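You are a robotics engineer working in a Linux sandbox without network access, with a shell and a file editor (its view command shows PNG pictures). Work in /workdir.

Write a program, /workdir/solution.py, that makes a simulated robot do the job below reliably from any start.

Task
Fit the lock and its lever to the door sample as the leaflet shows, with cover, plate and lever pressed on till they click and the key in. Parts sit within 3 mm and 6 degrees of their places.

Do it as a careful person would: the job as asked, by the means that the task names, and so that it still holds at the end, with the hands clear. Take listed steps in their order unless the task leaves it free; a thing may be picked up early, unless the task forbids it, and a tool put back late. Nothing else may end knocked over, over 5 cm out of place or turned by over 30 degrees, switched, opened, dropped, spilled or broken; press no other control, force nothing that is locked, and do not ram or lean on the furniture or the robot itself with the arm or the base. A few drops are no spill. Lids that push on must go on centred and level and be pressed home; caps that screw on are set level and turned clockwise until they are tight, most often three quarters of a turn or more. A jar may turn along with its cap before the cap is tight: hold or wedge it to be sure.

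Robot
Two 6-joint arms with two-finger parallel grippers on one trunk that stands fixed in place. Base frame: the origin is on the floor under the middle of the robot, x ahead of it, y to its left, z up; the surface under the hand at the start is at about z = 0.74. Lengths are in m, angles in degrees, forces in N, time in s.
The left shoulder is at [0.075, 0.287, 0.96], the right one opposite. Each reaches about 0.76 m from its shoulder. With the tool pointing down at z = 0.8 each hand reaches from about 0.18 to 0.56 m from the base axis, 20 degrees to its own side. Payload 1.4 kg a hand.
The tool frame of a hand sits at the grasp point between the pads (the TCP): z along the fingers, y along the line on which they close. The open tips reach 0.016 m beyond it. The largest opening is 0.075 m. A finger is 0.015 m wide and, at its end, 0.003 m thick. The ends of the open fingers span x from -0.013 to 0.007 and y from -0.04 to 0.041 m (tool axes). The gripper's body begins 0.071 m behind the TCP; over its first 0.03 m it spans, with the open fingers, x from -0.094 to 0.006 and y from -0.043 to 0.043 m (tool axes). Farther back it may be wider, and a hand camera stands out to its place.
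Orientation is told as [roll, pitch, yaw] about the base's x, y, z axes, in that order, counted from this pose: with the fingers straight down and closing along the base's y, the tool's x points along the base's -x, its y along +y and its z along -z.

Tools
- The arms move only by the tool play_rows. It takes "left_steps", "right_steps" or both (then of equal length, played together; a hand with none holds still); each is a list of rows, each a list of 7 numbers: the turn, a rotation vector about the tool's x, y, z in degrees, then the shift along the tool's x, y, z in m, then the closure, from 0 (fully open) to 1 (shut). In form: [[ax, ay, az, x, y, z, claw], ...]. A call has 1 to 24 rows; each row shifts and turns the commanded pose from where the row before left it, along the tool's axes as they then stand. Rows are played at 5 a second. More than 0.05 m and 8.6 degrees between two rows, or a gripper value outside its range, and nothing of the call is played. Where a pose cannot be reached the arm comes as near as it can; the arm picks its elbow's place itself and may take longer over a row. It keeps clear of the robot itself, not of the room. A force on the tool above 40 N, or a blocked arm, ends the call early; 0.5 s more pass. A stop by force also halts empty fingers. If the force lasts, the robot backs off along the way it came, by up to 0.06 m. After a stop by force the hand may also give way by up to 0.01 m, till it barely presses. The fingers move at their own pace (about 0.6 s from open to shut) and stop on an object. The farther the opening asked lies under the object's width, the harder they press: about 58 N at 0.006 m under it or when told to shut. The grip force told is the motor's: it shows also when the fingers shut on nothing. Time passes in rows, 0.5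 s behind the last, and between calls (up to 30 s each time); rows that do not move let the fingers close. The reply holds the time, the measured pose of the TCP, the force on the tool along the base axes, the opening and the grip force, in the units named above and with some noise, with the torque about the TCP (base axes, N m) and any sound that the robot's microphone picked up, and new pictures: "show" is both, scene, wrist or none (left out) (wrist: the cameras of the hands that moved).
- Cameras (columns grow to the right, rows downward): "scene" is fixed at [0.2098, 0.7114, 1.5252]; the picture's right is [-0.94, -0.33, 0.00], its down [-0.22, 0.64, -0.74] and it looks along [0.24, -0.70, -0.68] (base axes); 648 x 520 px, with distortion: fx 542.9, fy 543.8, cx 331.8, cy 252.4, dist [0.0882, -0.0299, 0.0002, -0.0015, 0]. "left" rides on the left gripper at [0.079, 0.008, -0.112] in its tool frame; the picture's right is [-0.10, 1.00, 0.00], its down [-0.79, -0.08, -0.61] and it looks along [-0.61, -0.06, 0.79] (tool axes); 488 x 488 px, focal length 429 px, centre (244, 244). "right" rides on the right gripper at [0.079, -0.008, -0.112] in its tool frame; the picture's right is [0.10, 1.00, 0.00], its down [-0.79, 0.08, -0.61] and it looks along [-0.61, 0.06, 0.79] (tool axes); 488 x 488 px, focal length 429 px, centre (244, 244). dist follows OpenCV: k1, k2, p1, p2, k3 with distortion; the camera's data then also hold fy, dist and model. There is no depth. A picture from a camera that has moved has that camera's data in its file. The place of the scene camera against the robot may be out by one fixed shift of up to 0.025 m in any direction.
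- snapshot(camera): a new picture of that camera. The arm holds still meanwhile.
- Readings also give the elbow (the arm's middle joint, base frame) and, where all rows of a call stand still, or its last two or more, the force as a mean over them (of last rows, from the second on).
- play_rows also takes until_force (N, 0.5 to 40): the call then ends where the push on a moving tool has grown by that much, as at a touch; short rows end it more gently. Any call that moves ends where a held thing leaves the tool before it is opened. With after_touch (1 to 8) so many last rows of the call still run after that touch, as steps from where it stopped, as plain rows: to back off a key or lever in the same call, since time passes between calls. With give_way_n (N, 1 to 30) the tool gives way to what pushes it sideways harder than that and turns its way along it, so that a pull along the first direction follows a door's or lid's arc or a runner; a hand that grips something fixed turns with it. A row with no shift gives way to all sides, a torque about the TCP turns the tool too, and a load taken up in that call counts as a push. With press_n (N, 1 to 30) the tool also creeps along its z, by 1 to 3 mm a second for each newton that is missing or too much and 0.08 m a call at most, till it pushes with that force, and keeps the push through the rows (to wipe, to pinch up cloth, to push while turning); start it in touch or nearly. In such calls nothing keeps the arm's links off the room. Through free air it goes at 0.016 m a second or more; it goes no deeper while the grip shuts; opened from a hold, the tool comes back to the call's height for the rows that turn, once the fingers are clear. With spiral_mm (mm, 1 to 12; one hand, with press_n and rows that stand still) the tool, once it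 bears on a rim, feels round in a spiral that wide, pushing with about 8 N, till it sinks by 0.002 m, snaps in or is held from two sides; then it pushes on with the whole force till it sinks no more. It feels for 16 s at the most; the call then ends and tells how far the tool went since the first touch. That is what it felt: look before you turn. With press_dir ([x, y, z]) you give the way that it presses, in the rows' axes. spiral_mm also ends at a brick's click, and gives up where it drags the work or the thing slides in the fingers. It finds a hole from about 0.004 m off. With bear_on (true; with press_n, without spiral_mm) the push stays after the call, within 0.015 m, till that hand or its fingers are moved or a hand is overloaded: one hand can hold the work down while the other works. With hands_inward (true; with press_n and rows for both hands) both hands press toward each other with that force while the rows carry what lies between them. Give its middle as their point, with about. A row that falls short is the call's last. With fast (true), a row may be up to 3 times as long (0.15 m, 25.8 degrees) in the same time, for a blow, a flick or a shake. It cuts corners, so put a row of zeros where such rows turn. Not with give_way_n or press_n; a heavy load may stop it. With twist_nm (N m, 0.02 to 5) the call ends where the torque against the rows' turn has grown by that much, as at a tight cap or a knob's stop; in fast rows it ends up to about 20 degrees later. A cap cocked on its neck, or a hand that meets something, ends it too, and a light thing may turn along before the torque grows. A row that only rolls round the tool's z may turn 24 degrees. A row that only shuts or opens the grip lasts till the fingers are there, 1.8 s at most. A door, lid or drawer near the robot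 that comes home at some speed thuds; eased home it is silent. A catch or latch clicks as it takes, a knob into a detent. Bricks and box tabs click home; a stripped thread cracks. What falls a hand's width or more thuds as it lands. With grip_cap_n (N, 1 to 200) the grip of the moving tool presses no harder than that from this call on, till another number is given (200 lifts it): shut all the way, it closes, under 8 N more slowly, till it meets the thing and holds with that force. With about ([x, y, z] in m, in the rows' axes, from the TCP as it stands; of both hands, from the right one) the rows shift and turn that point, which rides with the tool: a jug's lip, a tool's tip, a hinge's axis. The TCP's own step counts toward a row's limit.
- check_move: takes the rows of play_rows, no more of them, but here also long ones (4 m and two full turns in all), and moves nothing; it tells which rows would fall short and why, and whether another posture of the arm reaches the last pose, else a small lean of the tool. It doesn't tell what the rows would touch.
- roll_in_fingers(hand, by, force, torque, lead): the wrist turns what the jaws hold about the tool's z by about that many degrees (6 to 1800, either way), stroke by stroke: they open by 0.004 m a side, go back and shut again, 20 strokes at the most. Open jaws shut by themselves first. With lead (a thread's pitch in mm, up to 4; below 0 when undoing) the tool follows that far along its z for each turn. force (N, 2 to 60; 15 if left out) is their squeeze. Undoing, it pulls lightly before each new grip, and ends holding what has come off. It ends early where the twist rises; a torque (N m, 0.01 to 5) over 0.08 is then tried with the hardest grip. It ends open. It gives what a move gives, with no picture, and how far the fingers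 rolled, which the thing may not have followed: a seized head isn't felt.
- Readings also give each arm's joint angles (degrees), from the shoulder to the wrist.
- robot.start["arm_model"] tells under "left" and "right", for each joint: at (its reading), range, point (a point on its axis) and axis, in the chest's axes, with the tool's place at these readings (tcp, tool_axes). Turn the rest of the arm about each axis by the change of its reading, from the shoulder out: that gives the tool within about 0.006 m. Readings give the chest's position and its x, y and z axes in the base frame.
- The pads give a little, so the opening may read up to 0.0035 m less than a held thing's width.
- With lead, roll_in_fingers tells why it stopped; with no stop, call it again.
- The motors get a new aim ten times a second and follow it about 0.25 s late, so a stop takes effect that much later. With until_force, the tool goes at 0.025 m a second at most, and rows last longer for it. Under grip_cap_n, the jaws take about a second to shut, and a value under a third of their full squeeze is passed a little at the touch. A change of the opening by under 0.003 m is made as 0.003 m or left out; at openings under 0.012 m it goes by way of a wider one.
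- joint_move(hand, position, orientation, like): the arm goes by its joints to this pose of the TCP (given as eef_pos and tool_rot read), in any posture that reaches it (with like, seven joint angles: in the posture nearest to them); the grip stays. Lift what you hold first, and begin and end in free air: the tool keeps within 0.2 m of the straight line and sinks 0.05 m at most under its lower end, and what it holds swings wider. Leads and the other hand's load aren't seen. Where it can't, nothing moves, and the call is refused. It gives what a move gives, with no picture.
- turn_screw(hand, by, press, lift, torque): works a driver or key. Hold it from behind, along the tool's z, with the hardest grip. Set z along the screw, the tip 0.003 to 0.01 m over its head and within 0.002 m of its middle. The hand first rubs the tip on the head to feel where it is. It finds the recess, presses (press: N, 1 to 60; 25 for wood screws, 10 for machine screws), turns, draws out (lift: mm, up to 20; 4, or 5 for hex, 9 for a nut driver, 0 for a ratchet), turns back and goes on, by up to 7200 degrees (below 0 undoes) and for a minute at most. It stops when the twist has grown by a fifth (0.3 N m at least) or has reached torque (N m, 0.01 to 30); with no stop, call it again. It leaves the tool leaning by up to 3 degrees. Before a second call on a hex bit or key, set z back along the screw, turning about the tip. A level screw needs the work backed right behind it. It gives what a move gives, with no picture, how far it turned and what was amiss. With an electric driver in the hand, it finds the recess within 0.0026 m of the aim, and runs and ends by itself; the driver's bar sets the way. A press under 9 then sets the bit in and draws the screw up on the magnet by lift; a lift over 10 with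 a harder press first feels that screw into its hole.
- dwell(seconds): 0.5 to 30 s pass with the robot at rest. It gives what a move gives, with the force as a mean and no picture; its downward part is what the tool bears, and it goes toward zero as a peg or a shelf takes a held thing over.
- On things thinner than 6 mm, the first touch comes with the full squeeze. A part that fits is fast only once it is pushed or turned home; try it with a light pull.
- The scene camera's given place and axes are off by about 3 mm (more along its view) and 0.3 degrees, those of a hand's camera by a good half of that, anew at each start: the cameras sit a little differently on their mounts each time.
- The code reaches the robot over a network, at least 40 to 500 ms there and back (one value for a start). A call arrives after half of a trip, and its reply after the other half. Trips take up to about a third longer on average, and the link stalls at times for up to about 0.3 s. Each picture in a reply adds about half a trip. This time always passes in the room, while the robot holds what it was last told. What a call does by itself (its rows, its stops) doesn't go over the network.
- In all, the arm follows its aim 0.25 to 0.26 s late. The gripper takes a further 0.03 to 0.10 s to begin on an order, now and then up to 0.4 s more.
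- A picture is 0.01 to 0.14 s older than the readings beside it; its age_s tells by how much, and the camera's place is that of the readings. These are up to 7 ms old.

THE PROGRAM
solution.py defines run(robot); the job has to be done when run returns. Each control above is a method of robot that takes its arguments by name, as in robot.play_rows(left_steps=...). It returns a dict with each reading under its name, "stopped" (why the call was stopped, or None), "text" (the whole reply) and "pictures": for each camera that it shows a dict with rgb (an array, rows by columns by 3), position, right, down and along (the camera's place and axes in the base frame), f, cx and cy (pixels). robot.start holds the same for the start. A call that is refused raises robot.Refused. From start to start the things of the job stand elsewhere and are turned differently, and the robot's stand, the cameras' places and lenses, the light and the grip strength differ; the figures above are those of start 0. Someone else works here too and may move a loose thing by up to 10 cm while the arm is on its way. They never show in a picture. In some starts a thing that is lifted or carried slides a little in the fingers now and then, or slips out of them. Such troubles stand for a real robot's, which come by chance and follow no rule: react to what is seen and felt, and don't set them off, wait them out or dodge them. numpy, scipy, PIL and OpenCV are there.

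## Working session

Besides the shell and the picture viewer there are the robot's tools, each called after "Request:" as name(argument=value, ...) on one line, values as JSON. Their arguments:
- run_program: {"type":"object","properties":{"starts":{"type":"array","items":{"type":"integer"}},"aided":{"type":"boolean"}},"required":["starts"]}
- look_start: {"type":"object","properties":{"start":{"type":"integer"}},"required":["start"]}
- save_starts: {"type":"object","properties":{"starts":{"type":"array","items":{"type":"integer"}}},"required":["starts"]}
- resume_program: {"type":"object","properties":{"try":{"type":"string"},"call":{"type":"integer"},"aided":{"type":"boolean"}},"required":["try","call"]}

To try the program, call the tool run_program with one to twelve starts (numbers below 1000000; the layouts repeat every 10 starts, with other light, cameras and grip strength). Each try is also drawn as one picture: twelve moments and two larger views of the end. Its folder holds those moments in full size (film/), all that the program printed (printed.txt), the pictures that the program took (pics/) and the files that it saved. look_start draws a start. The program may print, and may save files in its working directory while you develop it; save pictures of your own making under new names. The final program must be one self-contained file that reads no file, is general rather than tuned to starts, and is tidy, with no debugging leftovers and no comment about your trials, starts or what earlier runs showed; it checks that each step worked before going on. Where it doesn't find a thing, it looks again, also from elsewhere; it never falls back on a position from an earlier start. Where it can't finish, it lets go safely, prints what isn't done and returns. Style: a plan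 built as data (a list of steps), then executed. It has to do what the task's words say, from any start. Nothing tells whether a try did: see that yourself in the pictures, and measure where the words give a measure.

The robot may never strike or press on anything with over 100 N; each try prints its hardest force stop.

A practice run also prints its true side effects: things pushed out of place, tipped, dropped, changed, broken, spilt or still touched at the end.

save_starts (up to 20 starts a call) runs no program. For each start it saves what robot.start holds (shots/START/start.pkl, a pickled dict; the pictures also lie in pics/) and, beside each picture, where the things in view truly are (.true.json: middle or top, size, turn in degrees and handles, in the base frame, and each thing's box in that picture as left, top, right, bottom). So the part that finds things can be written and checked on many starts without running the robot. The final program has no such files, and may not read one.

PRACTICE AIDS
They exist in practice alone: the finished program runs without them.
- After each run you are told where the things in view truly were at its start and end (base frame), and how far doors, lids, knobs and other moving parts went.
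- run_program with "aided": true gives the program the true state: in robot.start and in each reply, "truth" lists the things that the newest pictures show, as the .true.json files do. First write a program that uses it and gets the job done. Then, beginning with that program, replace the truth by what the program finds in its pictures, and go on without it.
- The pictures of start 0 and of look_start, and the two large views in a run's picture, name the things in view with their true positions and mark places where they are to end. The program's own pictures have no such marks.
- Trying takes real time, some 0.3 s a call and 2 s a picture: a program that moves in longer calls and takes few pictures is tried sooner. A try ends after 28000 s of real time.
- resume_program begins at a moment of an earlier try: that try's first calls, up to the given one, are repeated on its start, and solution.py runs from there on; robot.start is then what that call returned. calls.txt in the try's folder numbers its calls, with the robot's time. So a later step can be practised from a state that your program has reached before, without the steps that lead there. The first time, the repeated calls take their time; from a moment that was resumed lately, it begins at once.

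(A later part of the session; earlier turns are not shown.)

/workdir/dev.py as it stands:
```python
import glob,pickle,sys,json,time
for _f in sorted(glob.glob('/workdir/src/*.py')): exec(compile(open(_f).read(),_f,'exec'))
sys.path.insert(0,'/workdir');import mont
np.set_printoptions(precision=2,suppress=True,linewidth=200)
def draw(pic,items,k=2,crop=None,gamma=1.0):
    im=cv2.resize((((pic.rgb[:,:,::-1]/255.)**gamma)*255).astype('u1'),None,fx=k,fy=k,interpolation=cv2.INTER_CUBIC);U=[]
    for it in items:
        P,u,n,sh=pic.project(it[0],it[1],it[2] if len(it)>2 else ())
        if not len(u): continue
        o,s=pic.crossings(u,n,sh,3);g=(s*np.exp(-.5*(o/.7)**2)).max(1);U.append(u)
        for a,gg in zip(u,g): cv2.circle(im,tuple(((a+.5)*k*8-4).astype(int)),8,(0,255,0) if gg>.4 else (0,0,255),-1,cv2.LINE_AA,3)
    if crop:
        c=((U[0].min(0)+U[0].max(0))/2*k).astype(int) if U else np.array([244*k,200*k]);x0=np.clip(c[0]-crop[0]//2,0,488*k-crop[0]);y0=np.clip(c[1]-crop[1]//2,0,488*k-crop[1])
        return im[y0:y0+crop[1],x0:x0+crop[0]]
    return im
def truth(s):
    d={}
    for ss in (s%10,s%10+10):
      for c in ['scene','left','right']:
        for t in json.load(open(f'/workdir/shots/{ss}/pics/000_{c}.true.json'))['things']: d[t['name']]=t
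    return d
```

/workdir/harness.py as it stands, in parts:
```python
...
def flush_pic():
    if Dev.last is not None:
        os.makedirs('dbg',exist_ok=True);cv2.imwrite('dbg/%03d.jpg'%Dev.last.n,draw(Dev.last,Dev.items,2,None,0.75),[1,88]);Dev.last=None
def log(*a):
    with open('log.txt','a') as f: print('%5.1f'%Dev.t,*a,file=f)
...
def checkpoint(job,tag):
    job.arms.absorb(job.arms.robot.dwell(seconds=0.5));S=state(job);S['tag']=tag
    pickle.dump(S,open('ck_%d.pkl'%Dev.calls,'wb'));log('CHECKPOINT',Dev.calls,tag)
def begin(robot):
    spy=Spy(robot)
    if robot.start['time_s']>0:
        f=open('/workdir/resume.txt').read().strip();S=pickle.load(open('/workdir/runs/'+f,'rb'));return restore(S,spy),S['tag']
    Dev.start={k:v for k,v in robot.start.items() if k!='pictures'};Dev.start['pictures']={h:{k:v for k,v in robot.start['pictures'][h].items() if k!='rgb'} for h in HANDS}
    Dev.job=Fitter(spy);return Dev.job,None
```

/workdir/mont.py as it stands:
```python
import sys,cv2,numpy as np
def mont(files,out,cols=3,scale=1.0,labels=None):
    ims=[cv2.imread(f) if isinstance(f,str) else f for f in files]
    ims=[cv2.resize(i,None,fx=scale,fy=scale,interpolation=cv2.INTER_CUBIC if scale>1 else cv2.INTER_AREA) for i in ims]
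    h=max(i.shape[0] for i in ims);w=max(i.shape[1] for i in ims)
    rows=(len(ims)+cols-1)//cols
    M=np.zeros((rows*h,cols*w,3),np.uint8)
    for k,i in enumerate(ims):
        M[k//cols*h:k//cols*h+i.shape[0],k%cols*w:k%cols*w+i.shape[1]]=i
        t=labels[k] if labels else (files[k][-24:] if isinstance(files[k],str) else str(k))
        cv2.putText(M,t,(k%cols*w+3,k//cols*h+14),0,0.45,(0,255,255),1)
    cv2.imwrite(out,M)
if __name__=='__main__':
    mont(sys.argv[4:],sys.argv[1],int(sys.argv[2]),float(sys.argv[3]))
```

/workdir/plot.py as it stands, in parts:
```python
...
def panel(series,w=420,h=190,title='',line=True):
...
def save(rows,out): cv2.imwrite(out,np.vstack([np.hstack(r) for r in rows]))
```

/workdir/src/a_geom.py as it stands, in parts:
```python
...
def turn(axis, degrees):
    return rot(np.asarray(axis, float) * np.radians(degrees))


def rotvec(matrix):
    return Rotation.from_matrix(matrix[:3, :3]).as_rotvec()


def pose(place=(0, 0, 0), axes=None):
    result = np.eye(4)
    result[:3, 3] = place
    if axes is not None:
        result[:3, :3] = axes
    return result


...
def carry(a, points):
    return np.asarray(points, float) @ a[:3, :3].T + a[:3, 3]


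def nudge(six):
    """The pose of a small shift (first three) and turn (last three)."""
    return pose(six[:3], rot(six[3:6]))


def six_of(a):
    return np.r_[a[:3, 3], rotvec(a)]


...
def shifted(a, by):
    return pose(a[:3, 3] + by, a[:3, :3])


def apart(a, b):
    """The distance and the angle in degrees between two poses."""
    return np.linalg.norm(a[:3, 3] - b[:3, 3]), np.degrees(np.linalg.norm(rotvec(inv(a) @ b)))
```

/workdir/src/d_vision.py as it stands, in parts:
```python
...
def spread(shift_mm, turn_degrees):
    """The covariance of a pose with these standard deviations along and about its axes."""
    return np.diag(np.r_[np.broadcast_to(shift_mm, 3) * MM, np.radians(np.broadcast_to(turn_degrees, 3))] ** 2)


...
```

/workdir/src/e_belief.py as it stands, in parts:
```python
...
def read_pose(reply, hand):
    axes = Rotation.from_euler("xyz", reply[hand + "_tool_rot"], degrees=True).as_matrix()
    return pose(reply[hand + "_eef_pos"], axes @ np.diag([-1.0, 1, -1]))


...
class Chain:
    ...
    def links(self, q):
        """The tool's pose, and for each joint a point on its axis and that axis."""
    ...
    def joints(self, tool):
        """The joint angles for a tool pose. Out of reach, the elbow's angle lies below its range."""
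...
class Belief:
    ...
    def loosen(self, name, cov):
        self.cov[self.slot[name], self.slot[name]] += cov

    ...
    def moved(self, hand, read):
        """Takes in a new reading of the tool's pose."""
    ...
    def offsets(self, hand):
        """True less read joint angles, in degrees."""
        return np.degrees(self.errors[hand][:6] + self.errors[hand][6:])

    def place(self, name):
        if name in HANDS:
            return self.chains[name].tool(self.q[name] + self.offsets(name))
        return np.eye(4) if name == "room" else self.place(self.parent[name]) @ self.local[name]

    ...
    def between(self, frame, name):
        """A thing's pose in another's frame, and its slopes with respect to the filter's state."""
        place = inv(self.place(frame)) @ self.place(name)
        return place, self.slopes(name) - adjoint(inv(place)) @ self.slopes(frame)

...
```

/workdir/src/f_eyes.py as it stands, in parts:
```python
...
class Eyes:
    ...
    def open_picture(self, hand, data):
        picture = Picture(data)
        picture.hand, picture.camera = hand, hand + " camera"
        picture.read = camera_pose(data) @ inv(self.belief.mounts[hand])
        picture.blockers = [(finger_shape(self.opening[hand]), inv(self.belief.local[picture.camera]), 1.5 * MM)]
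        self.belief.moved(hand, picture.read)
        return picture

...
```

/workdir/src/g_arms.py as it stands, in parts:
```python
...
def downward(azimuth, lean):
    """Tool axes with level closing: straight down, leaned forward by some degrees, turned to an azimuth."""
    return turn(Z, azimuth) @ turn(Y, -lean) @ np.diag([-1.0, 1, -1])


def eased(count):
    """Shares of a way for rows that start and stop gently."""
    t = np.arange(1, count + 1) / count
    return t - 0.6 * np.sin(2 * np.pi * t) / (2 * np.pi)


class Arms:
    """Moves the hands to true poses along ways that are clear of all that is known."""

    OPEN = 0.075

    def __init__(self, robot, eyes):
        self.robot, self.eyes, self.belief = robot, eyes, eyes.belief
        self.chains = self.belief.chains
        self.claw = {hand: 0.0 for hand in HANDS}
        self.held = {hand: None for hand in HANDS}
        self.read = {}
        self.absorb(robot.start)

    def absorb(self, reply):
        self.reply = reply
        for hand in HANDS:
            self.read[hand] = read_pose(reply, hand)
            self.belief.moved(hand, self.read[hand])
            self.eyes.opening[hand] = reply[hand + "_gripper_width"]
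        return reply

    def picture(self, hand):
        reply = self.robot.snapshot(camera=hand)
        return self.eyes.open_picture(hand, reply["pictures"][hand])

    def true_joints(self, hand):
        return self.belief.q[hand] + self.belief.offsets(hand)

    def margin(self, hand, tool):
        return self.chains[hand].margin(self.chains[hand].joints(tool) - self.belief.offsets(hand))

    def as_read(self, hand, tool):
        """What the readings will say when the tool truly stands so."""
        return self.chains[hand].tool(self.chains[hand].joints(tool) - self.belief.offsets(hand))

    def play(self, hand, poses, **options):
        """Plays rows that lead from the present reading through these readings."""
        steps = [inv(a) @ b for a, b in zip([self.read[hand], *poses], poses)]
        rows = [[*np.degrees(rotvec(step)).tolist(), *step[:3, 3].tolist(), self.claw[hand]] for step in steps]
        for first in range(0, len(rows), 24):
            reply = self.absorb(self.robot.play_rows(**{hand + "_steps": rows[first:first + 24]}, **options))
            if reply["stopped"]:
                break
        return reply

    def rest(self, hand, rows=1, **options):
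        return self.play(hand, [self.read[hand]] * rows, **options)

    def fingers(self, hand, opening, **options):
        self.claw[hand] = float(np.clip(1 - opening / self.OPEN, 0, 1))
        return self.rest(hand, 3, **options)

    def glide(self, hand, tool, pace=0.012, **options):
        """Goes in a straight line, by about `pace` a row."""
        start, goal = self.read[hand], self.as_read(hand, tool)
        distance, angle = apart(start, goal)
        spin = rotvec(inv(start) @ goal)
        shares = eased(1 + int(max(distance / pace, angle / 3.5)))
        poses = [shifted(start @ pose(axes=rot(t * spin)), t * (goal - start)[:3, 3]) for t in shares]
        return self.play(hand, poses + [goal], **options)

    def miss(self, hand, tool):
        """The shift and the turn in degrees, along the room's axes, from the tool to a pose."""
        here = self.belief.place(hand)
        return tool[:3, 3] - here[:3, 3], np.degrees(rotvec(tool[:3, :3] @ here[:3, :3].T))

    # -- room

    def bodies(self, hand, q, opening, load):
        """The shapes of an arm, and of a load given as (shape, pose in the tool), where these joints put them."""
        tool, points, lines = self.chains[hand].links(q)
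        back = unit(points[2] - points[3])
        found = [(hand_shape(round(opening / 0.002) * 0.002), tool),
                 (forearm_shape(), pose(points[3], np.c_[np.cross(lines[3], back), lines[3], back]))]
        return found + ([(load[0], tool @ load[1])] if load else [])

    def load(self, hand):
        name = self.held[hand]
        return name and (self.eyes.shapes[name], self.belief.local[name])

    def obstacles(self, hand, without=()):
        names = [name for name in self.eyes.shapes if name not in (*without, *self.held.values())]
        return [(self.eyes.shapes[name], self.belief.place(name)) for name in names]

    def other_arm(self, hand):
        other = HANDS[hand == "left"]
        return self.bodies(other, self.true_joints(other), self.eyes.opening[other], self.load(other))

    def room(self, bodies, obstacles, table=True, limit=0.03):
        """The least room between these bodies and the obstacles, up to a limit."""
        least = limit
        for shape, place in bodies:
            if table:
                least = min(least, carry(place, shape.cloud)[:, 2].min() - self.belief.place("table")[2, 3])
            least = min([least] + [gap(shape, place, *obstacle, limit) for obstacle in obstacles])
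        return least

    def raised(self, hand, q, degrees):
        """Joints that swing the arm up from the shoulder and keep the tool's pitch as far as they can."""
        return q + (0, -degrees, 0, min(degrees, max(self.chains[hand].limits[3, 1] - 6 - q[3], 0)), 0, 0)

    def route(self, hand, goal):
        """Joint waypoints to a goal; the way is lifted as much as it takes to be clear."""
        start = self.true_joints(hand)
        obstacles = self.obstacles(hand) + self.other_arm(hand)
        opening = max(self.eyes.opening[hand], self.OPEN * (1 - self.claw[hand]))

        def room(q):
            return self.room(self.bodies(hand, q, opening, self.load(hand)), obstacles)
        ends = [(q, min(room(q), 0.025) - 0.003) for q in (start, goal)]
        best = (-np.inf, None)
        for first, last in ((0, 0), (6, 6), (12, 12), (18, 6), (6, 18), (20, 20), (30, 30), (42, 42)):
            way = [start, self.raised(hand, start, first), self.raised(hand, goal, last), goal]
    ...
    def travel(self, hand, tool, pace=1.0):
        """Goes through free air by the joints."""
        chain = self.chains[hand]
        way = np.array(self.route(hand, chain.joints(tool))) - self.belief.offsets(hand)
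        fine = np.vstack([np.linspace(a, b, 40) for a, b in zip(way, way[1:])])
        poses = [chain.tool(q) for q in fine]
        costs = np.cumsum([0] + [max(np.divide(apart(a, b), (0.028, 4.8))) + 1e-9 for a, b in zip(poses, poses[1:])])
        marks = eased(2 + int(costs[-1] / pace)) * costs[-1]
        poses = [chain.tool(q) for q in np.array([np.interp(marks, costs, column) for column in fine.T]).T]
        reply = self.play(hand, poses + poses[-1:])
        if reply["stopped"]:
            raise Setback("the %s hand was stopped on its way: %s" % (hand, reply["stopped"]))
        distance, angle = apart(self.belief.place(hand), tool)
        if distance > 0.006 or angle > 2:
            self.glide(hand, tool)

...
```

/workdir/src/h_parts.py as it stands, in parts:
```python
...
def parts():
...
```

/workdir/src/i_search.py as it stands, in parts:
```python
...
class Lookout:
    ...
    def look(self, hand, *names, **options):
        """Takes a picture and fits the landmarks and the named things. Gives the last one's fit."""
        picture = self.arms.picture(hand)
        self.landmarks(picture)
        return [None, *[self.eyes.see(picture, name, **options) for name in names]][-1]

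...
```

View /workdir/tmp/p.png

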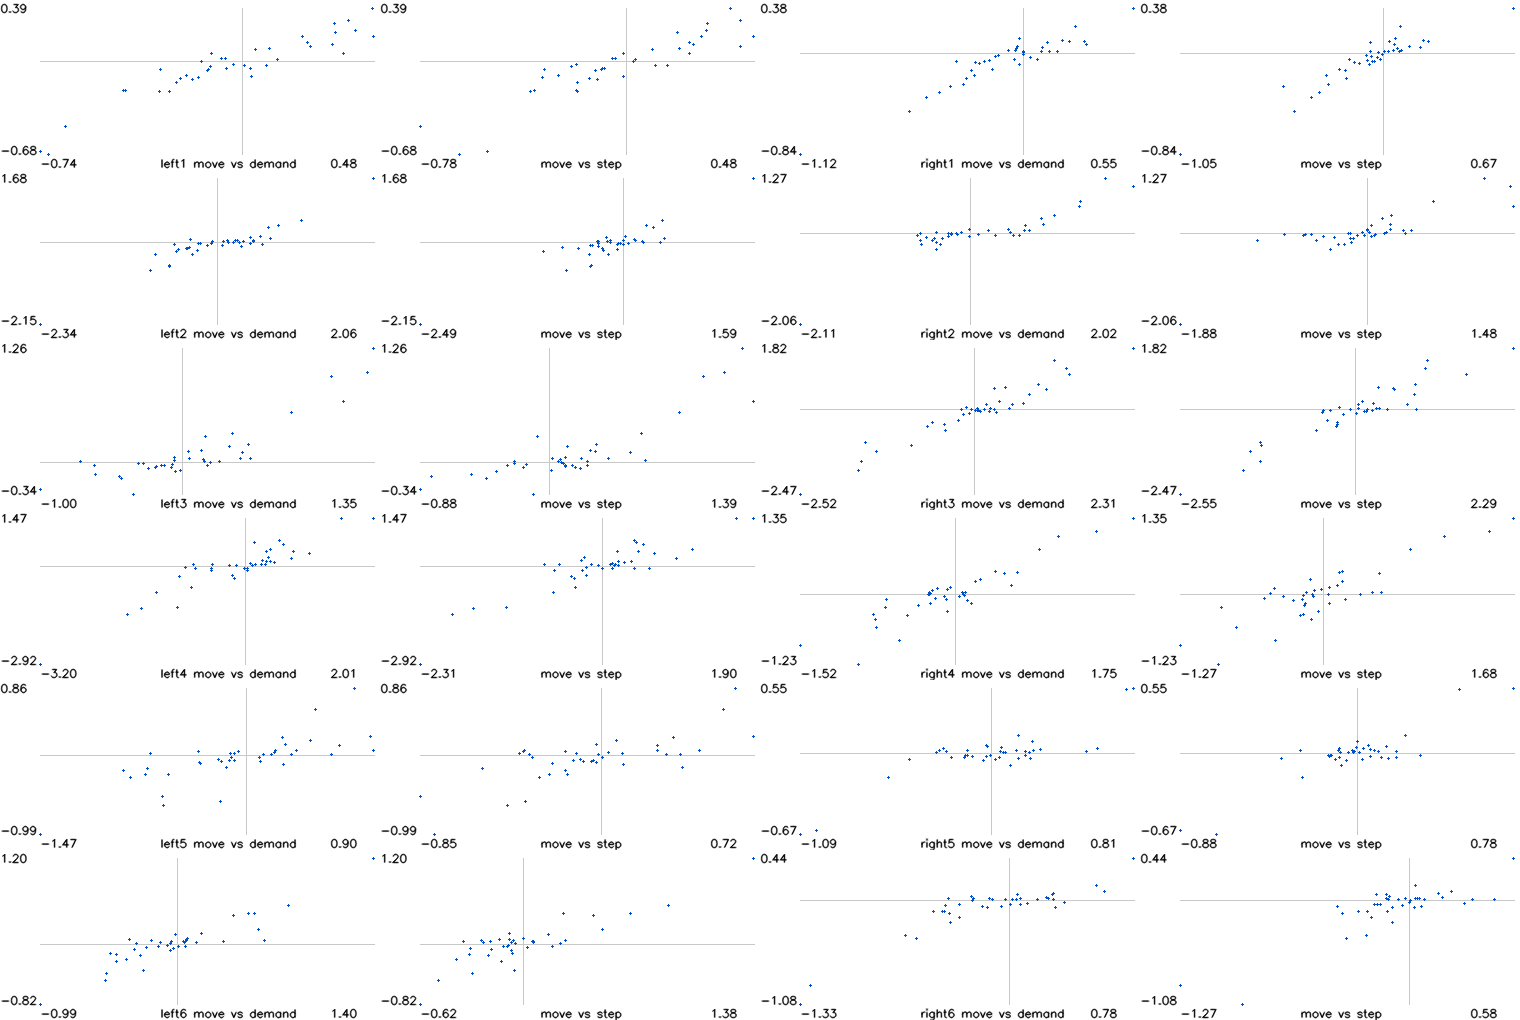

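```bash
cd /workdir && python - <<'E'
s=open('src/g_arms.py').read()
a=s.index('class Arms:');b=s.index('    def miss(')
new='''class Arms:
    """Moves the hands to true poses along ways that are clear of all that is known.

    The joints are springs with friction. So an arm's aim leads its joints by what its load and
    the wanted push bend them, by a learnt bias and by the play that friction leaves.
    """

    OPEN = 0.075
    STIFFNESS = np.array([80, 80, 80, 10, 10, 10.0])
    PLAY = np.array([0.15, 0.6, 0.55, 0.5, 0.45, 0.35])

    def __init__(self, robot, eyes):
        self.robot, self.eyes, self.belief = robot, eyes, eyes.belief
        self.chains = self.belief.chains
        self.claw = {hand: 0.0 for hand in HANDS}
        self.held = {hand: None for hand in HANDS}
        self.weight = {hand: (0.0, 0 * Z) for hand in HANDS}
        self.bias = {hand: np.zeros(6) for hand in HANDS}
        self.absorb(robot.start)
        self.aim = {hand: self.belief.q[hand].copy() for hand in HANDS}

    def absorb(self, reply):
        self.reply = reply
        for hand in HANDS:
            self.belief.moved(hand, read_pose(reply, hand))
            self.eyes.opening[hand] = reply[hand + "_gripper_width"]
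        return reply

    def picture(self, hand):
        reply = self.robot.snapshot(camera=hand)
        return self.eyes.open_picture(hand, reply["pictures"][hand])

    def true_joints(self, hand):
        return self.belief.q[hand] + self.belief.offsets(hand)

    def as_read(self, hand, tool):
        """What the joints will read when the tool truly stands so."""
        return self.chains[hand].joints(tool) - self.belief.offsets(hand)

    def margin(self, hand, tool):
        return self.chains[hand].margin(self.as_read(hand, tool))

    def bending(self, hand, q, force, point, torque=0 * Z):
        """The degrees by which the joints give when the tool bears with a force at one of its points."""
        tool, points, lines = self.chains[hand].links(q + self.belief.offsets(hand))
        return np.degrees((np.cross(lines, carry(tool, point) - points) @ force + lines @ torque) / self.STIFFNESS)

    def steady(self, hand, q):
        """The aim that holds the arm at these joints in free air."""
        weight, middle = self.weight[hand]
        return q + self.bias[hand] + self.bending(hand, q, weight * Z, middle)

    def lag(self, hand):
        return self.aim[hand] - self.steady(hand, self.belief.q[hand])

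    def play(self, hand, aims, free=True):
        """Plays rows through these aims. In free air, what friction can't explain goes into the bias."""
        chain, rows, reached = self.chains[hand], [], []
        for aim in aims:
            before = reached[-1] if reached else self.aim[hand]
            aim = np.clip(aim, chain.limits[:, 0] + 1, chain.limits[:, 1] - 1)
            count = 1 + int(max(np.divide(apart(chain.tool(before), chain.tool(aim)), (0.04, 7))))
            for a, b in zip(np.linspace(before, aim, count + 1), np.linspace(before, aim, count + 1)[1:]):
                step = six_of(inv(chain.tool(a)) @ chain.tool(b))
                rows.append([*np.degrees(step[3:]).tolist(), *step[:3].tolist(), self.claw[hand]])
                reached.append(b)
        for first in range(0, len(rows), 24):
            reply = self.absorb(self.robot.play_rows(**{hand + "_steps": rows[first:first + 24]}))
            self.aim[hand] = reached[first:first + 24][-1]
            if reply["stopped"]:
                self.aim[hand] = self.belief.q[hand].copy()
                return reply
        if free:
            lag = self.lag(hand)
            self.bias[hand] = self.bias[hand] + lag - np.clip(lag, -self.PLAY, self.PLAY)
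        return reply

    def follow(self, hand, path, push=None, free=True):
        """Leads the joints along a path of readings. A push is a force and the tool's point that it acts at."""
        aims, before = [], self.belief.q[hand]
        lag = np.clip(self.lag(hand), -self.PLAY, self.PLAY)
        for q in path:
            wanted = np.clip((q - before) / (0.12 * self.PLAY), -1, 1)
            lag = lag + np.abs(wanted) * np.sign(wanted) * np.maximum(0.75 * self.PLAY - np.sign(wanted) * lag, 0)
            aims.append(self.steady(hand, q) + lag + (self.bending(hand, q, *push) if push else 0))
            before = q
        return self.play(hand, aims, free and not push)

    def fingers(self, hand, opening):
        self.claw[hand] = float(np.clip(1 - opening / self.OPEN, 0, 1))
        return self.play(hand, [self.aim[hand]] * 3, free=False)

    def line(self, hand, tool, pace):
        """Joint readings along the straight way from where the tool is to a pose."""
        start = self.belief.place(hand)
        distance, angle = apart(start, tool)
        spin = rotvec(inv(start) @ tool)
        shares = eased(2 + int(max(distance / pace, angle / 3.5)))
        return [self.as_read(hand, shifted(start @ pose(axes=rot(t * spin)), t * (tool - start)[:3, 3])) for t in shares]

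    def glide(self, hand, tool, pace=0.012, **options):
        """Goes in a straight line, by about `pace` a row."""
        return self.follow(hand, self.line(hand, tool, pace), **options)

'''
s=s[:a]+new+s[b:]
s=s.replace('''        poses = [chain.tool(q) for q in np.array([np.interp(marks, costs, column) for column in fine.T]).T]
        reply = self.play(hand, poses + poses[-1:])
''','''        path = list(np.array([np.interp(marks, costs, column) for column in fine.T]).T)
        reply = self.follow(hand, path + path[-1:])
''')
open('src/g_arms.py','w').write(s)
E
cat > solution.py <<'E'
exec(open('/workdir/dev.py').read());exec(open('/workdir/harness.py').read())
def run(robot):
    job,tag=begin(robot);A=job.arms;B=job.belief
    A.aim={h:B.q[h].copy() for h in HANDS}
    A.glide('left',shifted(B.place('left'),(-0.02,0,0.09)))
    def jm(h,T):
        e=Rotation.from_matrix(T[:3,:3]@np.diag([-1.,1,-1])).as_euler('xyz',degrees=True).round(2);p=T[:3,3].round(4)
        A.absorb(robot.joint_move(hand=h,position=p.tolist(),orientation=e.tolist()));A.aim[h]=A.chains[h].joints(read_pose({h+'_eef_pos':p,h+'_tool_rot':e},h));A.bias[h]=np.zeros(6)
    jm('left',shifted(read_pose(A.reply,'left'),(0,0,0.04)));jm('right',pose((0.53,-0.1,0.9),downward(20,32)))
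    com=carry(B.local['lock'],(-0.018,-0.03,0));u=A.bending('left',B.q['left'],Z,com);l=A.lag('left');W=u@l/(u@u);log('W',W,(l-W*u)*10);A.weight['left']=(W,com)
    rs=np.random.default_rng(0)
    for h,way in (('right',-Z),('left',X)):
        T0=B.place(h);pt=np.array([0,0,.03 if h=='right' else .08,1])
        for i in range(8):
            T=T0@nudge(rs.normal(size=6)*np.r_[[.012]*3,[.02]*3]);out=[]
            A.glide(h,shifted(T,-way*0.03))
            for k in range(14):
                G=shifted(T,-way*max(0,0.014-0.002*k))
                A.glide(h,G);e=((B.place(h)-G)@pt)[:3]*1e3;a=e@way;e=e-way*a
                out.append('%4.1f,%4.1f,%4.1f'%(*np.delete(e,np.abs(way).argmax()),a))
            log(h[0],' |'.join(out[::1]))
        log(A.bias[h]*10)
E
echo 010_start29/ck_33.pkl > resume.txt
```

```text
(no output)
```

Request:
resume_program(try="010_start29", call=33)

```text
start 29: the program ran to its end; ended at 376 s after 243 calls; force stops 0; side effects: dl lock is still touched; picture: runs/012_start29/film.png
truly, at the start (base frame, m): mortise lock middle [0.617, 0.296, 0.771], turned -73.0 degrees; lock cylinder middle [0.466, -0.273, 0.774], turned 47.0 degrees; square spindle middle [0.42, -0.342, 0.791], turned -94.0 degrees; handle rose middle [0.489, -0.362, 0.769], turned -94.0 degrees; door key middle [0.411, -0.476, 0.772], turned -94.0 degrees; rose cover middle [0.346, 0.144, 0.745], turned -120.0 degrees; keyhole plate middle [0.362, 0.005, 0.744], turned -51.0 degrees; door lever middle [0.527, -0.485, 0.798], turned -94.0 degrees; fittings holder middle [0.455, -0.419, 0.768], turned -94.0 degrees
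truly, at the end (base frame, m): mortise lock middle [0.566, 0.292, 0.87], turned -77.0 degrees; lock cylinder middle [0.466, -0.273, 0.774], turned 47.0 degrees; square spindle middle [0.42, -0.342, 0.791], turned -94.0 degrees; handle rose middle [0.489, -0.362, 0.769], turned -94.0 degrees; door key middle [0.411, -0.476, 0.772], turned -94.0 degrees; rose cover middle [0.346, 0.144, 0.745], turned -120.0 degrees; keyhole plate middle [0.362, 0.005, 0.744], turned -51.0 degrees; door lever middle [0.527, -0.485, 0.798], turned -94.0 degrees; lock rest middle [0.626, 0.299, 0.752], turned -73.0 degrees; door lock leaflet middle [0.776, -0.123, 0.873], turned -107.0 degrees; fittings holder middle [0.455, -0.419, 0.768], turned -94.0 degrees; drain frame middle [0.435, 0.615, 0.76], turned -90.0 degrees
```

```bash
cd /workdir && cat runs/012_start29/log.txt; tail -5 runs/012_start29/printed.txt
```

```text
 86.6 W 4.3272006604182005 [ 1.13 -4.97  3.11  0.43 -1.23 -0.36]
106.6 r -0.4, 1.4, 1.5 | 0.3,-2.4, 1.9 |-0.5, 0.1,-0.3 | 2.1, 1.4,-1.5 | 0.2,-0.2,-0.1 |-1.3, 0.5, 3.3 |-0.7,-2.1, 2.6 |-0.4, 0.3, 0.8 | 0.5,-0.2, 1.1 | 0.1,-0.4,-0.2 | 0.2, 0.5, 0.2 | 0.5,-0.4, 0.1 |-0.9,-0.2,-0.6 |-1.5,-0.1,-0.3
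125.1 r -0.5,-1.1, 0.2 |-0.3, 0.6, 1.2 |-1.0,-0.8, 1.9 |-0.2,-0.3,-0.7 |-1.0,-0.8, 2.0 |-2.2,-0.2, 2.5 | 0.7, 1.3,-1.0 |-2.7,-1.3, 3.1 | 2.1, 1.7,-2.1 |-3.3,-1.3, 2.1 | 1.4, 1.0,-1.4 |-3.1,-2.5, 4.0 | 1.3, 0.3,-1.3 |-1.8, 1.1, 1.8
143.6 r -1.7, 0.2, 3.1 | 0.1,-1.5, 1.8 |-0.4, 0.1, 0.2 |-1.0,-0.2, 4.3 | 0.7,-0.7, 0.3 | 0.7,-0.9, 1.2 |-1.8,-0.2, 3.9 | 0.1,-1.0,-0.8 | 2.4, 1.1,-1.7 |-2.7,-0.7, 6.1 | 0.7, 0.1,-3.8 |-0.8, 0.7,-1.4 | 1.1,-0.3, 1.3 |-0.7, 1.1,-0.3
161.3 r  0.1,-0.5, 1.5 |-1.7,-0.3, 3.3 | 0.6,-0.0, 0.9 | 0.8, 1.0,-1.4 | 1.5,-0.7, 1.0 |-0.3, 2.0, 1.6 |-0.4,-1.3, 2.7 | 4.1, 2.1,-5.6 |-0.2,-0.0,-0.8 |-1.8,-0.7, 1.0 | 1.9, 0.5, 1.8 |-1.3,-0.7, 2.9 |-0.6, 0.2,-0.1 | 1.0,-0.5, 0.0
179.4 r -2.4, 0.2, 5.0 | 0.8, 0.1, 0.9 | 1.3,-0.5,-0.8 |-0.3,-0.5, 2.7 |-0.6, 0.0, 1.9 |-0.4, 0.1, 1.0 |-0.4,-0.4, 1.1 |-2.0, 0.5, 3.4 |-0.8,-1.6, 1.6 | 1.5,-0.3, 0.1 | 0.0, 1.2,-1.7 |-0.7, 0.1,-0.9 | 0.8, 0.9, 1.1 |-3.3,-1.9, 3.8
197.3 r -1.0,-0.7, 0.9 |-1.9,-0.9, 4.2 |-0.7,-0.9, 1.3 |-1.1, 0.4, 2.5 |-0.6, 0.3, 1.0 |-0.7, 0.2, 2.8 |-0.1,-0.9,-0.0 | 0.5, 0.8, 1.6 | 0.5, 0.0, 1.6 |-3.3,-2.4, 2.8 | 0.1, 1.1,-0.1 | 0.3,-0.4, 1.0 |-2.2,-0.4, 1.0 |-2.9,-1.4, 1.8
214.8 r -0.1, 1.0,-0.5 | 0.5,-0.4,-0.2 | 0.2, 0.2, 2.4 |-0.5,-0.4, 1.6 | 2.3, 2.2,-0.3 | 1.0, 0.8, 0.2 | 0.0,-0.5,-0.8 |-0.9, 1.1, 2.1 | 0.9,-0.2,-1.7 | 0.5,-0.1,-0.6 |-1.3, 0.5, 0.3 | 0.1, 0.1, 0.6 |-0.1, 0.4, 0.4 | 0.7,-0.3,-0.8
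232.6 r -0.4, 0.5, 1.7 | 0.4,-1.6, 1.2 |-0.7, 0.8,-0.7 | 0.2,-0.1, 1.2 |-0.4, 1.2,-0.3 | 0.9,-1.5, 2.1 |-1.6, 1.0, 2.4 | 2.3, 0.2,-2.5 |-2.8, 0.9, 2.6 | 0.9, 0.2,-1.5 | 1.4, 1.4,-1.6 |-3.7,-0.8, 4.3 | 0.7, 1.1,-2.2 |-0.6, 0.8, 1.8
232.6 [-0.91 -0.15  0.44 -2.55  0.12 -0.05]
250.3 l -1.0, 0.1, 1.4 |-0.5,-0.0, 0.2 |-0.6, 0.9, 1.6 | 0.1,-1.9,-0.3 | 1.3, 1.1, 1.3 |-0.7,-1.5,-0.7 |-0.5, 0.7, 0.9 | 1.8,-1.2,-0.3 |-2.1,-2.5,-0.7 | 1.9, 1.5,-0.0 |-0.9,-2.7,-0.7 | 0.2,-0.2,-0.8 | 0.0, 0.7, 0.8 |-0.7, 0.3, 1.2
268.2 l -3.1,-0.9, 1.5 | 0.3,-2.3,-0.3 |-2.3, 2.6, 2.3 |-1.6,-0.9, 1.6 | 1.4, 0.1,-0.3 |-1.0,-1.7, 0.9 | 2.4,-0.9, 0.1 |-2.9,-0.9, 1.6 | 0.6,-1.8,-0.1 | 0.2,-1.7,-1.4 | 0.4, 2.3, 1.9 |-1.5, 3.2, 2.2 | 1.0,-1.8,-1.3 | 1.2, 3.8, 2.4
286.1 l -1.7, 2.5, 3.1 | 0.2,-2.5,-0.3 |-1.0, 2.5, 3.0 | 0.1,-1.4,-0.2 | 0.2, 0.9, 1.3 |-1.8, 2.1, 1.7 | 0.4, 1.7, 1.1 |-0.7, 1.0, 2.0 |-0.3,-1.1,-0.5 | 1.0, 2.3, 0.7 |-1.9, 0.4, 0.9 | 0.5, 0.9, 0.1 |-1.7, 1.0, 0.8 | 1.2,-1.5,-0.8
304.1 l -0.7, 2.4, 1.3 | 1.1,-2.6,-0.4 |-0.7,-0.7,-0.1 |-0.2,-0.2, 0.0 |-0.7,-2.8, 0.4 | 0.9,-1.5, 0.2 | 0.2, 0.0, 1.5 |-0.0, 2.1, 2.0 | 0.9,-1.9,-1.0 |-0.2,-0.3, 0.5 | 0.5, 1.5, 1.2 |-1.0,-2.4,-0.9 |-0.2,-0.5,-0.5 | 2.0, 1.8,-0.0
322.4 l -0.8,-1.0, 1.0 |-0.7, 0.9, 0.5 | 2.7, 0.4, 0.2 |-1.7,-2.2,-0.5 | 0.0, 0.2, 1.0 | 0.6, 2.5, 2.1 |-1.3,-1.0, 0.8 |-0.5, 0.2, 1.1 | 1.1,-0.2,-0.3 | 0.7, 1.5, 1.0 |-0.4,-0.9,-0.5 | 0.1,-0.8,-0.4 | 0.4, 1.2, 0.1 | 0.6, 0.2,-0.1
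340.5 l -0.9,-2.3,-0.4 | 0.1, 0.2, 1.1 | 0.0, 2.0, 1.6 |-0.8,-1.0, 1.5 | 1.5, 0.8, 0.2 |-0.1,-2.0,-0.4 |-0.1, 0.7, 1.2 | 0.0, 0.3, 0.6 |-0.0,-1.9,-0.4 | 0.4,-0.2,-0.3 |-0.9, 0.5,-0.1 | 1.0,-2.1,-1.0 | 1.0, 1.1, 0.4 | 1.2, 1.1, 1.3
358.4 l -1.4, 0.7, 0.4 |-0.9, 0.1, 1.0 | 2.7,-0.4, 0.4 |-0.7, 1.5, 1.4 | 1.3,-0.2,-0.6 | 0.6,-0.9, 0.4 |-0.4, 0.7, 1.8 | 0.8,-0.1,-0.4 |-0.1, 1.7, 1.6 | 0.3,-1.4,-1.7 | 1.5,-1.9,-1.3 | 0.2, 2.2, 1.6 | 0.4, 1.3, 0.7 |-0.0, 1.1, 1.0
376.2 l  0.2, 2.1, 1.8 | 0.5, 2.4, 2.1 | 1.0, 0.9, 1.6 |-2.3,-1.7, 1.4 | 0.0, 0.4,-0.2 |-1.5,-0.1, 1.5 | 0.6, 1.3, 1.4 |-0.2, 1.6, 1.3 | 0.3,-0.5,-1.1 |-1.0,-0.7, 0.5 | 1.0,-0.8, 0.1 |-0.4,-1.2,-0.3 | 0.1, 0.9, 0.3 | 0.2, 0.5, 0.1
376.2 [ 0.06 -2.14 -0.56 -0.02  2.37  0.47]
```

```bash
cd /workdir && cat > solution.py <<'E'
exec(open('/workdir/dev.py').read());exec(open('/workdir/harness.py').read())
def run(robot):
    job,tag=begin(robot);A=job.arms;B=job.belief;L=[]
    A.aim={h:B.q[h].copy() for h in HANDS}
    A.glide('left',shifted(B.place('left'),(-0.02,0,0.09)))
    def jm(h,T):
        e=Rotation.from_matrix(T[:3,:3]@np.diag([-1.,1,-1])).as_euler('xyz',degrees=True).round(2);p=T[:3,3].round(4)
        A.absorb(robot.joint_move(hand=h,position=p.tolist(),orientation=e.tolist()));A.aim[h]=A.chains[h].joints(read_pose({h+'_eef_pos':p,h+'_tool_rot':e},h));A.bias[h]=np.zeros(6)
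    jm('left',shifted(read_pose(A.reply,'left'),(0,0,0.04)));jm('right',pose((0.53,-0.1,0.9),downward(20,32)))
    def step(dq,n):
        rows={}
        for h in HANDS:
            R=[]
            for k in range(n):
                b=A.aim[h]+dq/n;s=six_of(inv(A.chains[h].tool(A.aim[h]))@A.chains[h].tool(b));A.aim[h]=b;R.append([*np.degrees(s[3:]).tolist(),*s[:3].tolist(),A.claw[h]])
            rows[h+'_steps']=R
        A.absorb(robot.play_rows(**rows));L.append({h:(A.aim[h].copy(),B.q[h].copy()) for h in HANDS})
    d=np.array([1,1,-1,-1,1,1.])
    for size,n,m in ((0.1,1,22),(0.3,1,9),(0.3,4,9),(1,1,4),(1,8,4)):
        for s in (1,-1):
            for i in range(m): step(s*size*d,n)
    pickle.dump(L,open('log.pkl','wb'))
E
cat > tmp/id3.py <<'E'
exec(open('/workdir/dev.py').read());import plot
L=pickle.load(open('runs/013_start29/log.pkl','rb'))
rows=[[] for j in range(6)]
for h in HANDS:
    c=np.array([l[h][0] for l in L]);q=np.array([l[h][1] for l in L]);t=np.arange(len(c))*1.
    for j in range(6): rows[j]+=[plot.panel([(t,c[:,j]-c[0,j]),(t,q[:,j]-c[0,j]-np.mean(q[:,j]-c[:,j])*(h=='left'))],800,190,h+str(j+1))]
plot.save(rows,'tmp/p.png')
E
```

```text
(no output)
```

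Request:
resume_program(try="010_start29", call=33)

```text
start 29: the program ran to its end; ended at 204 s after 99 calls; force stops 0; side effects: dl lock is still touched; picture: runs/013_start29/film.png
truly, at the start (base frame, m): mortise lock middle [0.617, 0.296, 0.771], turned -73.0 degrees; lock cylinder middle [0.466, -0.273, 0.774], turned 47.0 degrees; square spindle middle [0.42, -0.342, 0.791], turned -94.0 degrees; handle rose middle [0.489, -0.362, 0.769], turned -94.0 degrees; door key middle [0.411, -0.476, 0.772], turned -94.0 degrees; rose cover middle [0.346, 0.144, 0.745], turned -120.0 degrees; keyhole plate middle [0.362, 0.005, 0.744], turned -51.0 degrees; door lever middle [0.527, -0.485, 0.798], turned -94.0 degrees; fittings holder middle [0.455, -0.419, 0.768], turned -94.0 degrees
truly, at the end (base frame, m): mortise lock middle [0.561, 0.293, 0.848], turned -77.0 degrees; lock cylinder middle [0.466, -0.273, 0.774], turned 47.0 degrees; square spindle middle [0.42, -0.342, 0.791], turned -94.0 degrees; handle rose middle [0.489, -0.362, 0.769], turned -94.0 degrees; door key middle [0.411, -0.476, 0.772], turned -94.0 degrees; rose cover middle [0.346, 0.144, 0.745], turned -120.0 degrees; keyhole plate middle [0.362, 0.005, 0.744], turned -51.0 degrees; door lever middle [0.527, -0.485, 0.798], turned -94.0 degrees; lock rest middle [0.626, 0.299, 0.752], turned -73.0 degrees; door lock leaflet middle [0.776, -0.123, 0.873], turned -107.0 degrees; drain grate middle [0.431, 0.485, 0.76], turned -90.0 degrees; fittings holder middle [0.455, -0.419, 0.768], turned -94.0 degrees; drain frame middle [0.435, 0.615, 0.76], turned -90.0 degrees
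```

```bash
cd /workdir && python tmp/id3.py
```

```text
(no output)
```

View /workdir/tmp/p.png

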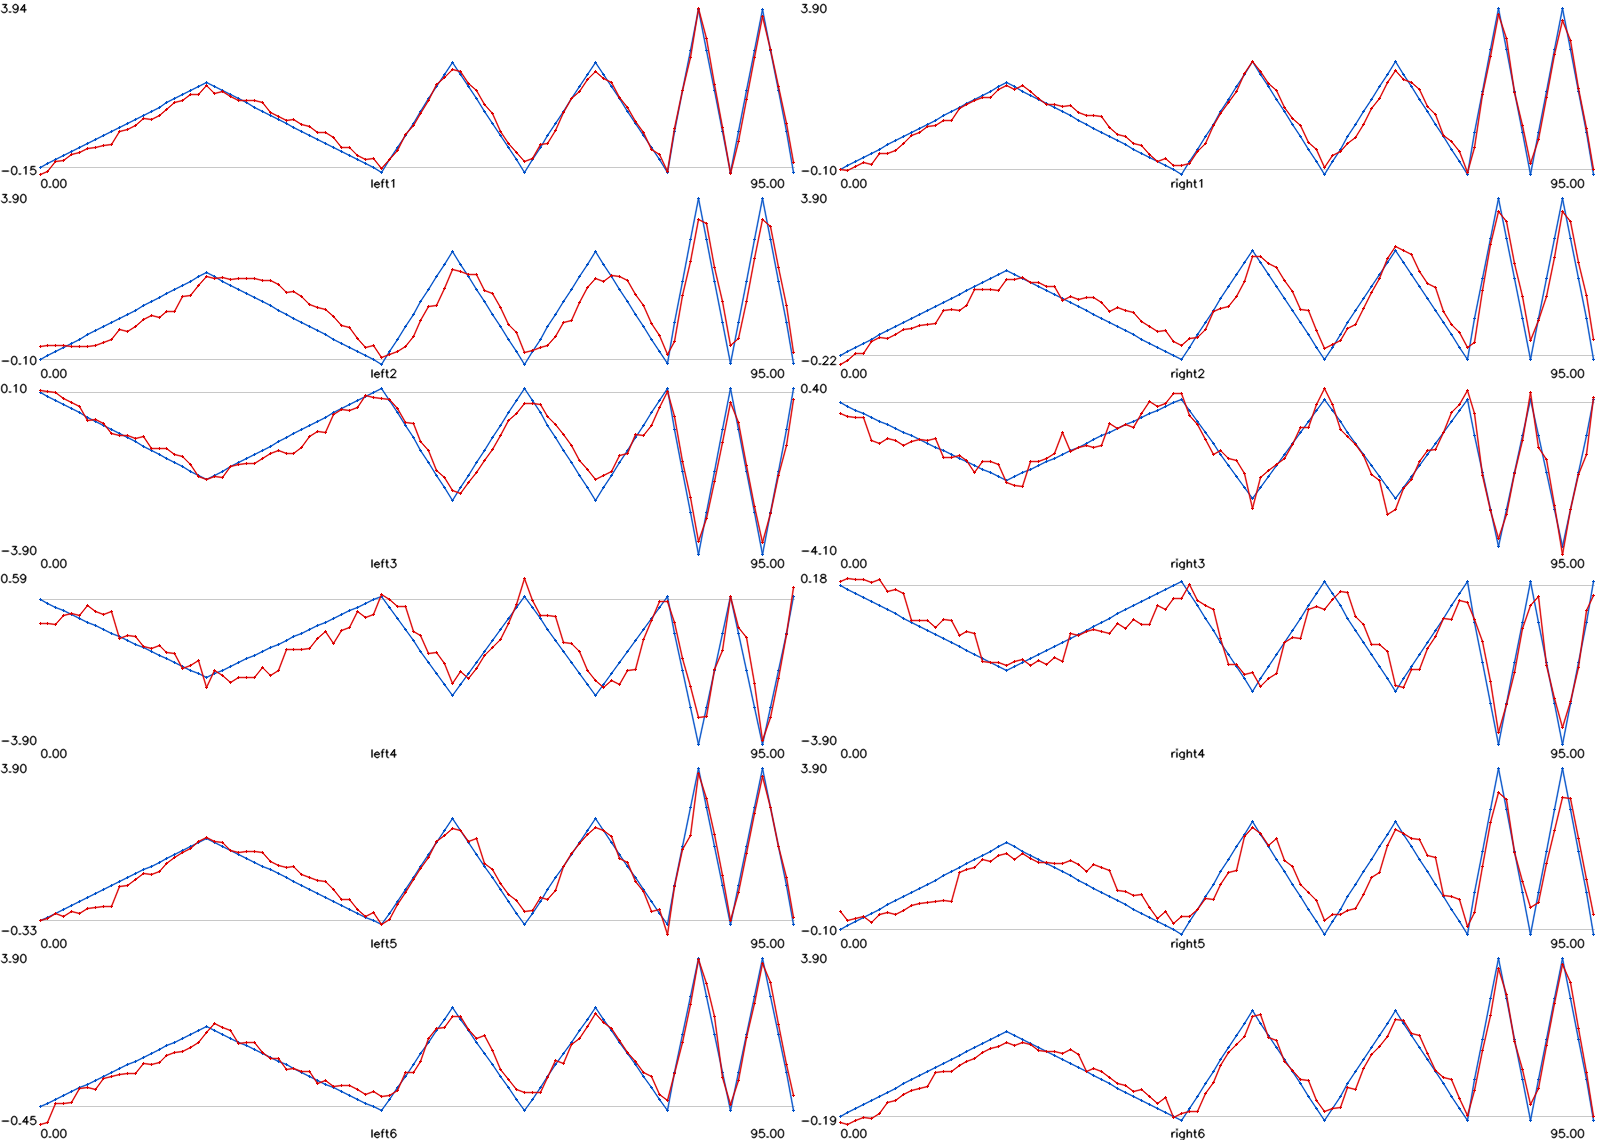

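```bash
cd /workdir
python - <<'E'
s=open('src/g_arms.py').read()
s=s.replace('''    PLAY = np.array([0.15, 0.6, 0.55, 0.5, 0.45, 0.35])
''','''    PLAY = np.array([0.25, 0.65, 0.55, 0.6, 0.6, 0.45])
    TRAIL = np.array([0.1, 0.3, 0.12, 0.2, 0.25, 0.2])
''')
s=s.replace('''        lag = np.clip(self.lag(hand), -self.PLAY, self.PLAY)
        for q in path:
            wanted = np.clip((q - before) / (0.12 * self.PLAY), -1, 1)
            lag = lag + np.abs(wanted) * np.sign(wanted) * np.maximum(0.75 * self.PLAY - np.sign(wanted) * lag, 0)
''','''        lag = np.clip(self.lag(hand), -self.TRAIL, self.TRAIL)
        for q in path:
            lag = np.clip(lag + 1.5 * (q - before), -self.TRAIL, self.TRAIL)
''')
s=s.replace('''    def lag(self, hand):''','''    def weigh(self, hand, middle):
        """Learns the weight of what the hand carries from how far the arm sags."""
        q = self.belief.q[hand]
        per_newton = self.bending(hand, q, Z, middle) / self.PLAY
        sag = (self.aim[hand] - q - self.idle_bias[hand]) / self.PLAY
        self.weight[hand] = per_newton @ sag / (per_newton @ per_newton), middle
        self.bias[hand] = self.idle_bias[hand]
        return self.weight[hand][0]

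    def lag(self, hand):''')
s=s.replace('''        self.absorb(robot.start)
''','''        self.idle_bias = dict(self.bias)
        self.absorb(robot.start)
''')
open('src/g_arms.py','w').write(s)
E
cat > solution.py <<'E'
exec(open('/workdir/dev.py').read());exec(open('/workdir/harness.py').read())
def run(robot):
  job,tag=begin(robot);A=job.arms;B=job.belief;h='left'
  try:
    A.aim={h:B.q[h].copy() for h in HANDS}
    A.glide('left',shifted(B.place('left'),(-0.02,0,0.09)))
    def jm(h,T):
        e=Rotation.from_matrix(T[:3,:3]@np.diag([-1.,1,-1])).as_euler('xyz',degrees=True).round(2);p=T[:3,3].round(4)
        A.absorb(robot.joint_move(hand=h,position=p.tolist(),orientation=e.tolist()));A.aim[h]=A.chains[h].joints(read_pose({h+'_eef_pos':p,h+'_tool_rot':e},h));A.bias[h]=np.zeros(6)
    jm('left',shifted(read_pose(A.reply,'left'),(0,0,0.04)))
    log('W',A.weigh(h,carry(B.local['lock'],(-0.018,-0.03,0))))
    seat=job.parts['lock'].seat;s=1;corner=np.array([24.7,-30+s*82.3,0])*MM
    def tool(d,inset,dz,yaw,pitch=0):
        return B.place('door')@seat@pose(corner+np.array([d-76.6,-s*inset,dz])*MM,turn(Z,-s*yaw)@turn(Y,-pitch))@pose(-corner)@inv(B.local['lock'])
    def show(tag):
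        L=inv(seat)@B.between('door','lock')[0];c=(carry(L,corner)-corner)/MM
        log(tag,'d %.1f inset %.1f dz %.1f'%(c[0]+76.6,-s*c[1],c[2]),np.degrees(rotvec(L)),A.reply[h+'_force'])
    A.travel(h,tool(-30,3,12,3));show('trav');B.loosen('lock',spread(1,2));job.lookout.look(h,'lock');show('look')
    A.glide(h,tool(-10,3,0,3));show('glide');job.lookout.look(h,'lock');show('look')
    A.glide(h,tool(-6,3,0,3));show('glide');job.lookout.look(h,'lock');show('look')
    checkpoint(job,'before')
  finally: flush_pic()
E
```

```text
(no output)
```

Request:
resume_program(try="010_start29", call=33)

```text
start 29: the program ran to its end; ended at 100 s after 11 calls; force stops 0; side effects: dl lock is still touched; picture: runs/014_start29/film.png
truly, at the start (base frame, m): mortise lock middle [0.617, 0.296, 0.771], turned -73.0 degrees; lock cylinder middle [0.466, -0.273, 0.774], turned 47.0 degrees; square spindle middle [0.42, -0.342, 0.791], turned -94.0 degrees; handle rose middle [0.489, -0.362, 0.769], turned -94.0 degrees; door key middle [0.411, -0.476, 0.772], turned -94.0 degrees; rose cover middle [0.346, 0.144, 0.745], turned -120.0 degrees; keyhole plate middle [0.362, 0.005, 0.744], turned -51.0 degrees; door lever middle [0.527, -0.485, 0.798], turned -94.0 degrees; fittings holder middle [0.455, -0.419, 0.768], turned -94.0 degrees
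truly, at the end (base frame, m): mortise lock middle [0.399, -0.061, 0.828], turned -94.0 degrees; lock cylinder middle [0.466, -0.273, 0.774], turned 47.0 degrees; square spindle middle [0.42, -0.342, 0.791], turned -94.0 degrees; handle rose middle [0.489, -0.362, 0.769], turned -94.0 degrees; door key middle [0.411, -0.476, 0.772], turned -94.0 degrees; rose cover middle [0.346, 0.144, 0.745], turned -120.0 degrees; door lever middle [0.527, -0.485, 0.798], turned -94.0 degrees; fittings holder middle [0.455, -0.419, 0.768], turned -94.0 degrees; door lock leaflet middle [0.776, -0.123, 0.873], turned -107.0 degrees
```

```bash
cd /workdir && cat runs/014_start29/log.txt; tail -5 runs/014_start29/printed.txt; python mont.py tmp/a.png 2 0.8 $(ls runs/014_start29/dbg/*.jpg | sed -n '1p;3p')
```

```text
 86.6 W 4.486919811888763
 93.2 CALL 35 play_rows {} F [-0.5, 1.2, 1.4] left hand out of reach, approached as far as the arm can: row 23 (row 23: the arm would meet the robot's body; short by 0.011 m and 0.0 degrees) | the left forearm leant on something, up to 19 N
 94.1 CALL 36 play_rows {} F [-1.6, 2.0, -1.2] the left forearm leant on something, up to 16 N
 95.2 CALL 37 play_rows {} F [-1.4, 1.9, -0.5] left hand out of reach, approached as far as the arm can: row 2 (row 2: the arm would meet the robot's body; short by 0.012 m and 1.0 degrees) | the left forearm leant on something, up to 10 N
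 95.2 trav d -27.9 inset 11.1 dz 43.0 [-1.72 -0.66 -2.88] [-1.4, 1.9, -0.5]
 95.2   pic 12 l lock 0.59/146/0.77 s0 [-0.5  0.4  0.3  0.2  0.1  0.1]
 95.2 look d -30.2 inset 9.7 dz 41.7 [-1.57 -0.59 -2.71] [-1.4, 1.9, -0.5]
 96.8 CALL 39 play_rows {} F [-1.4, 1.8, -1.0] left hand out of reach, approached as far as the arm can: row 1 (row 1: the arm would meet the robot's body; short by 0.003 m and 0.0 degrees) | the left forearm leant on something, up to 9 N
 96.8 glide d -28.4 inset 10.7 dz 43.4 [-1.57 -0.59 -2.8 ] [-1.4, 1.8, -1.0]
 96.8   pic 13 l lock 0.60/147/0.80 s2 [-0.2  0.2  0.1  0.1  0.1  0.1]
 96.8 look d -30.3 inset 9.6 dz 41.7 [-1.51 -0.51 -2.67] [-1.4, 1.8, -1.0]
 98.3 CALL 41 play_rows {} F [-0.8, 2.5, -1.3] left hand out of reach, approached as far as the arm can: row 1 (row 1: the arm would meet the robot's body; short by 0.006 m and 0.0 degrees) | the left forearm leant on something, up to 9 N
 98.3 glide d -28.4 inset 10.5 dz 43.4 [-1.5  -0.51 -2.76] [-0.8, 2.5, -1.3]
 98.3   pic 14 l lock 0.59/147/0.80 s1 [-0.2  0.1  0.1  0.1  0.   0.2]
 98.3 look d -30.4 inset 9.5 dz 41.8 [-1.47 -0.5  -2.57] [-0.8, 2.5, -1.3]
100.1 CALL 43 dwell {'seconds': 0.5} F [0.5, -1.0, -0.4] the left forearm leant on something, up to 9 N
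100.1 CHECKPOINT 43 before
```

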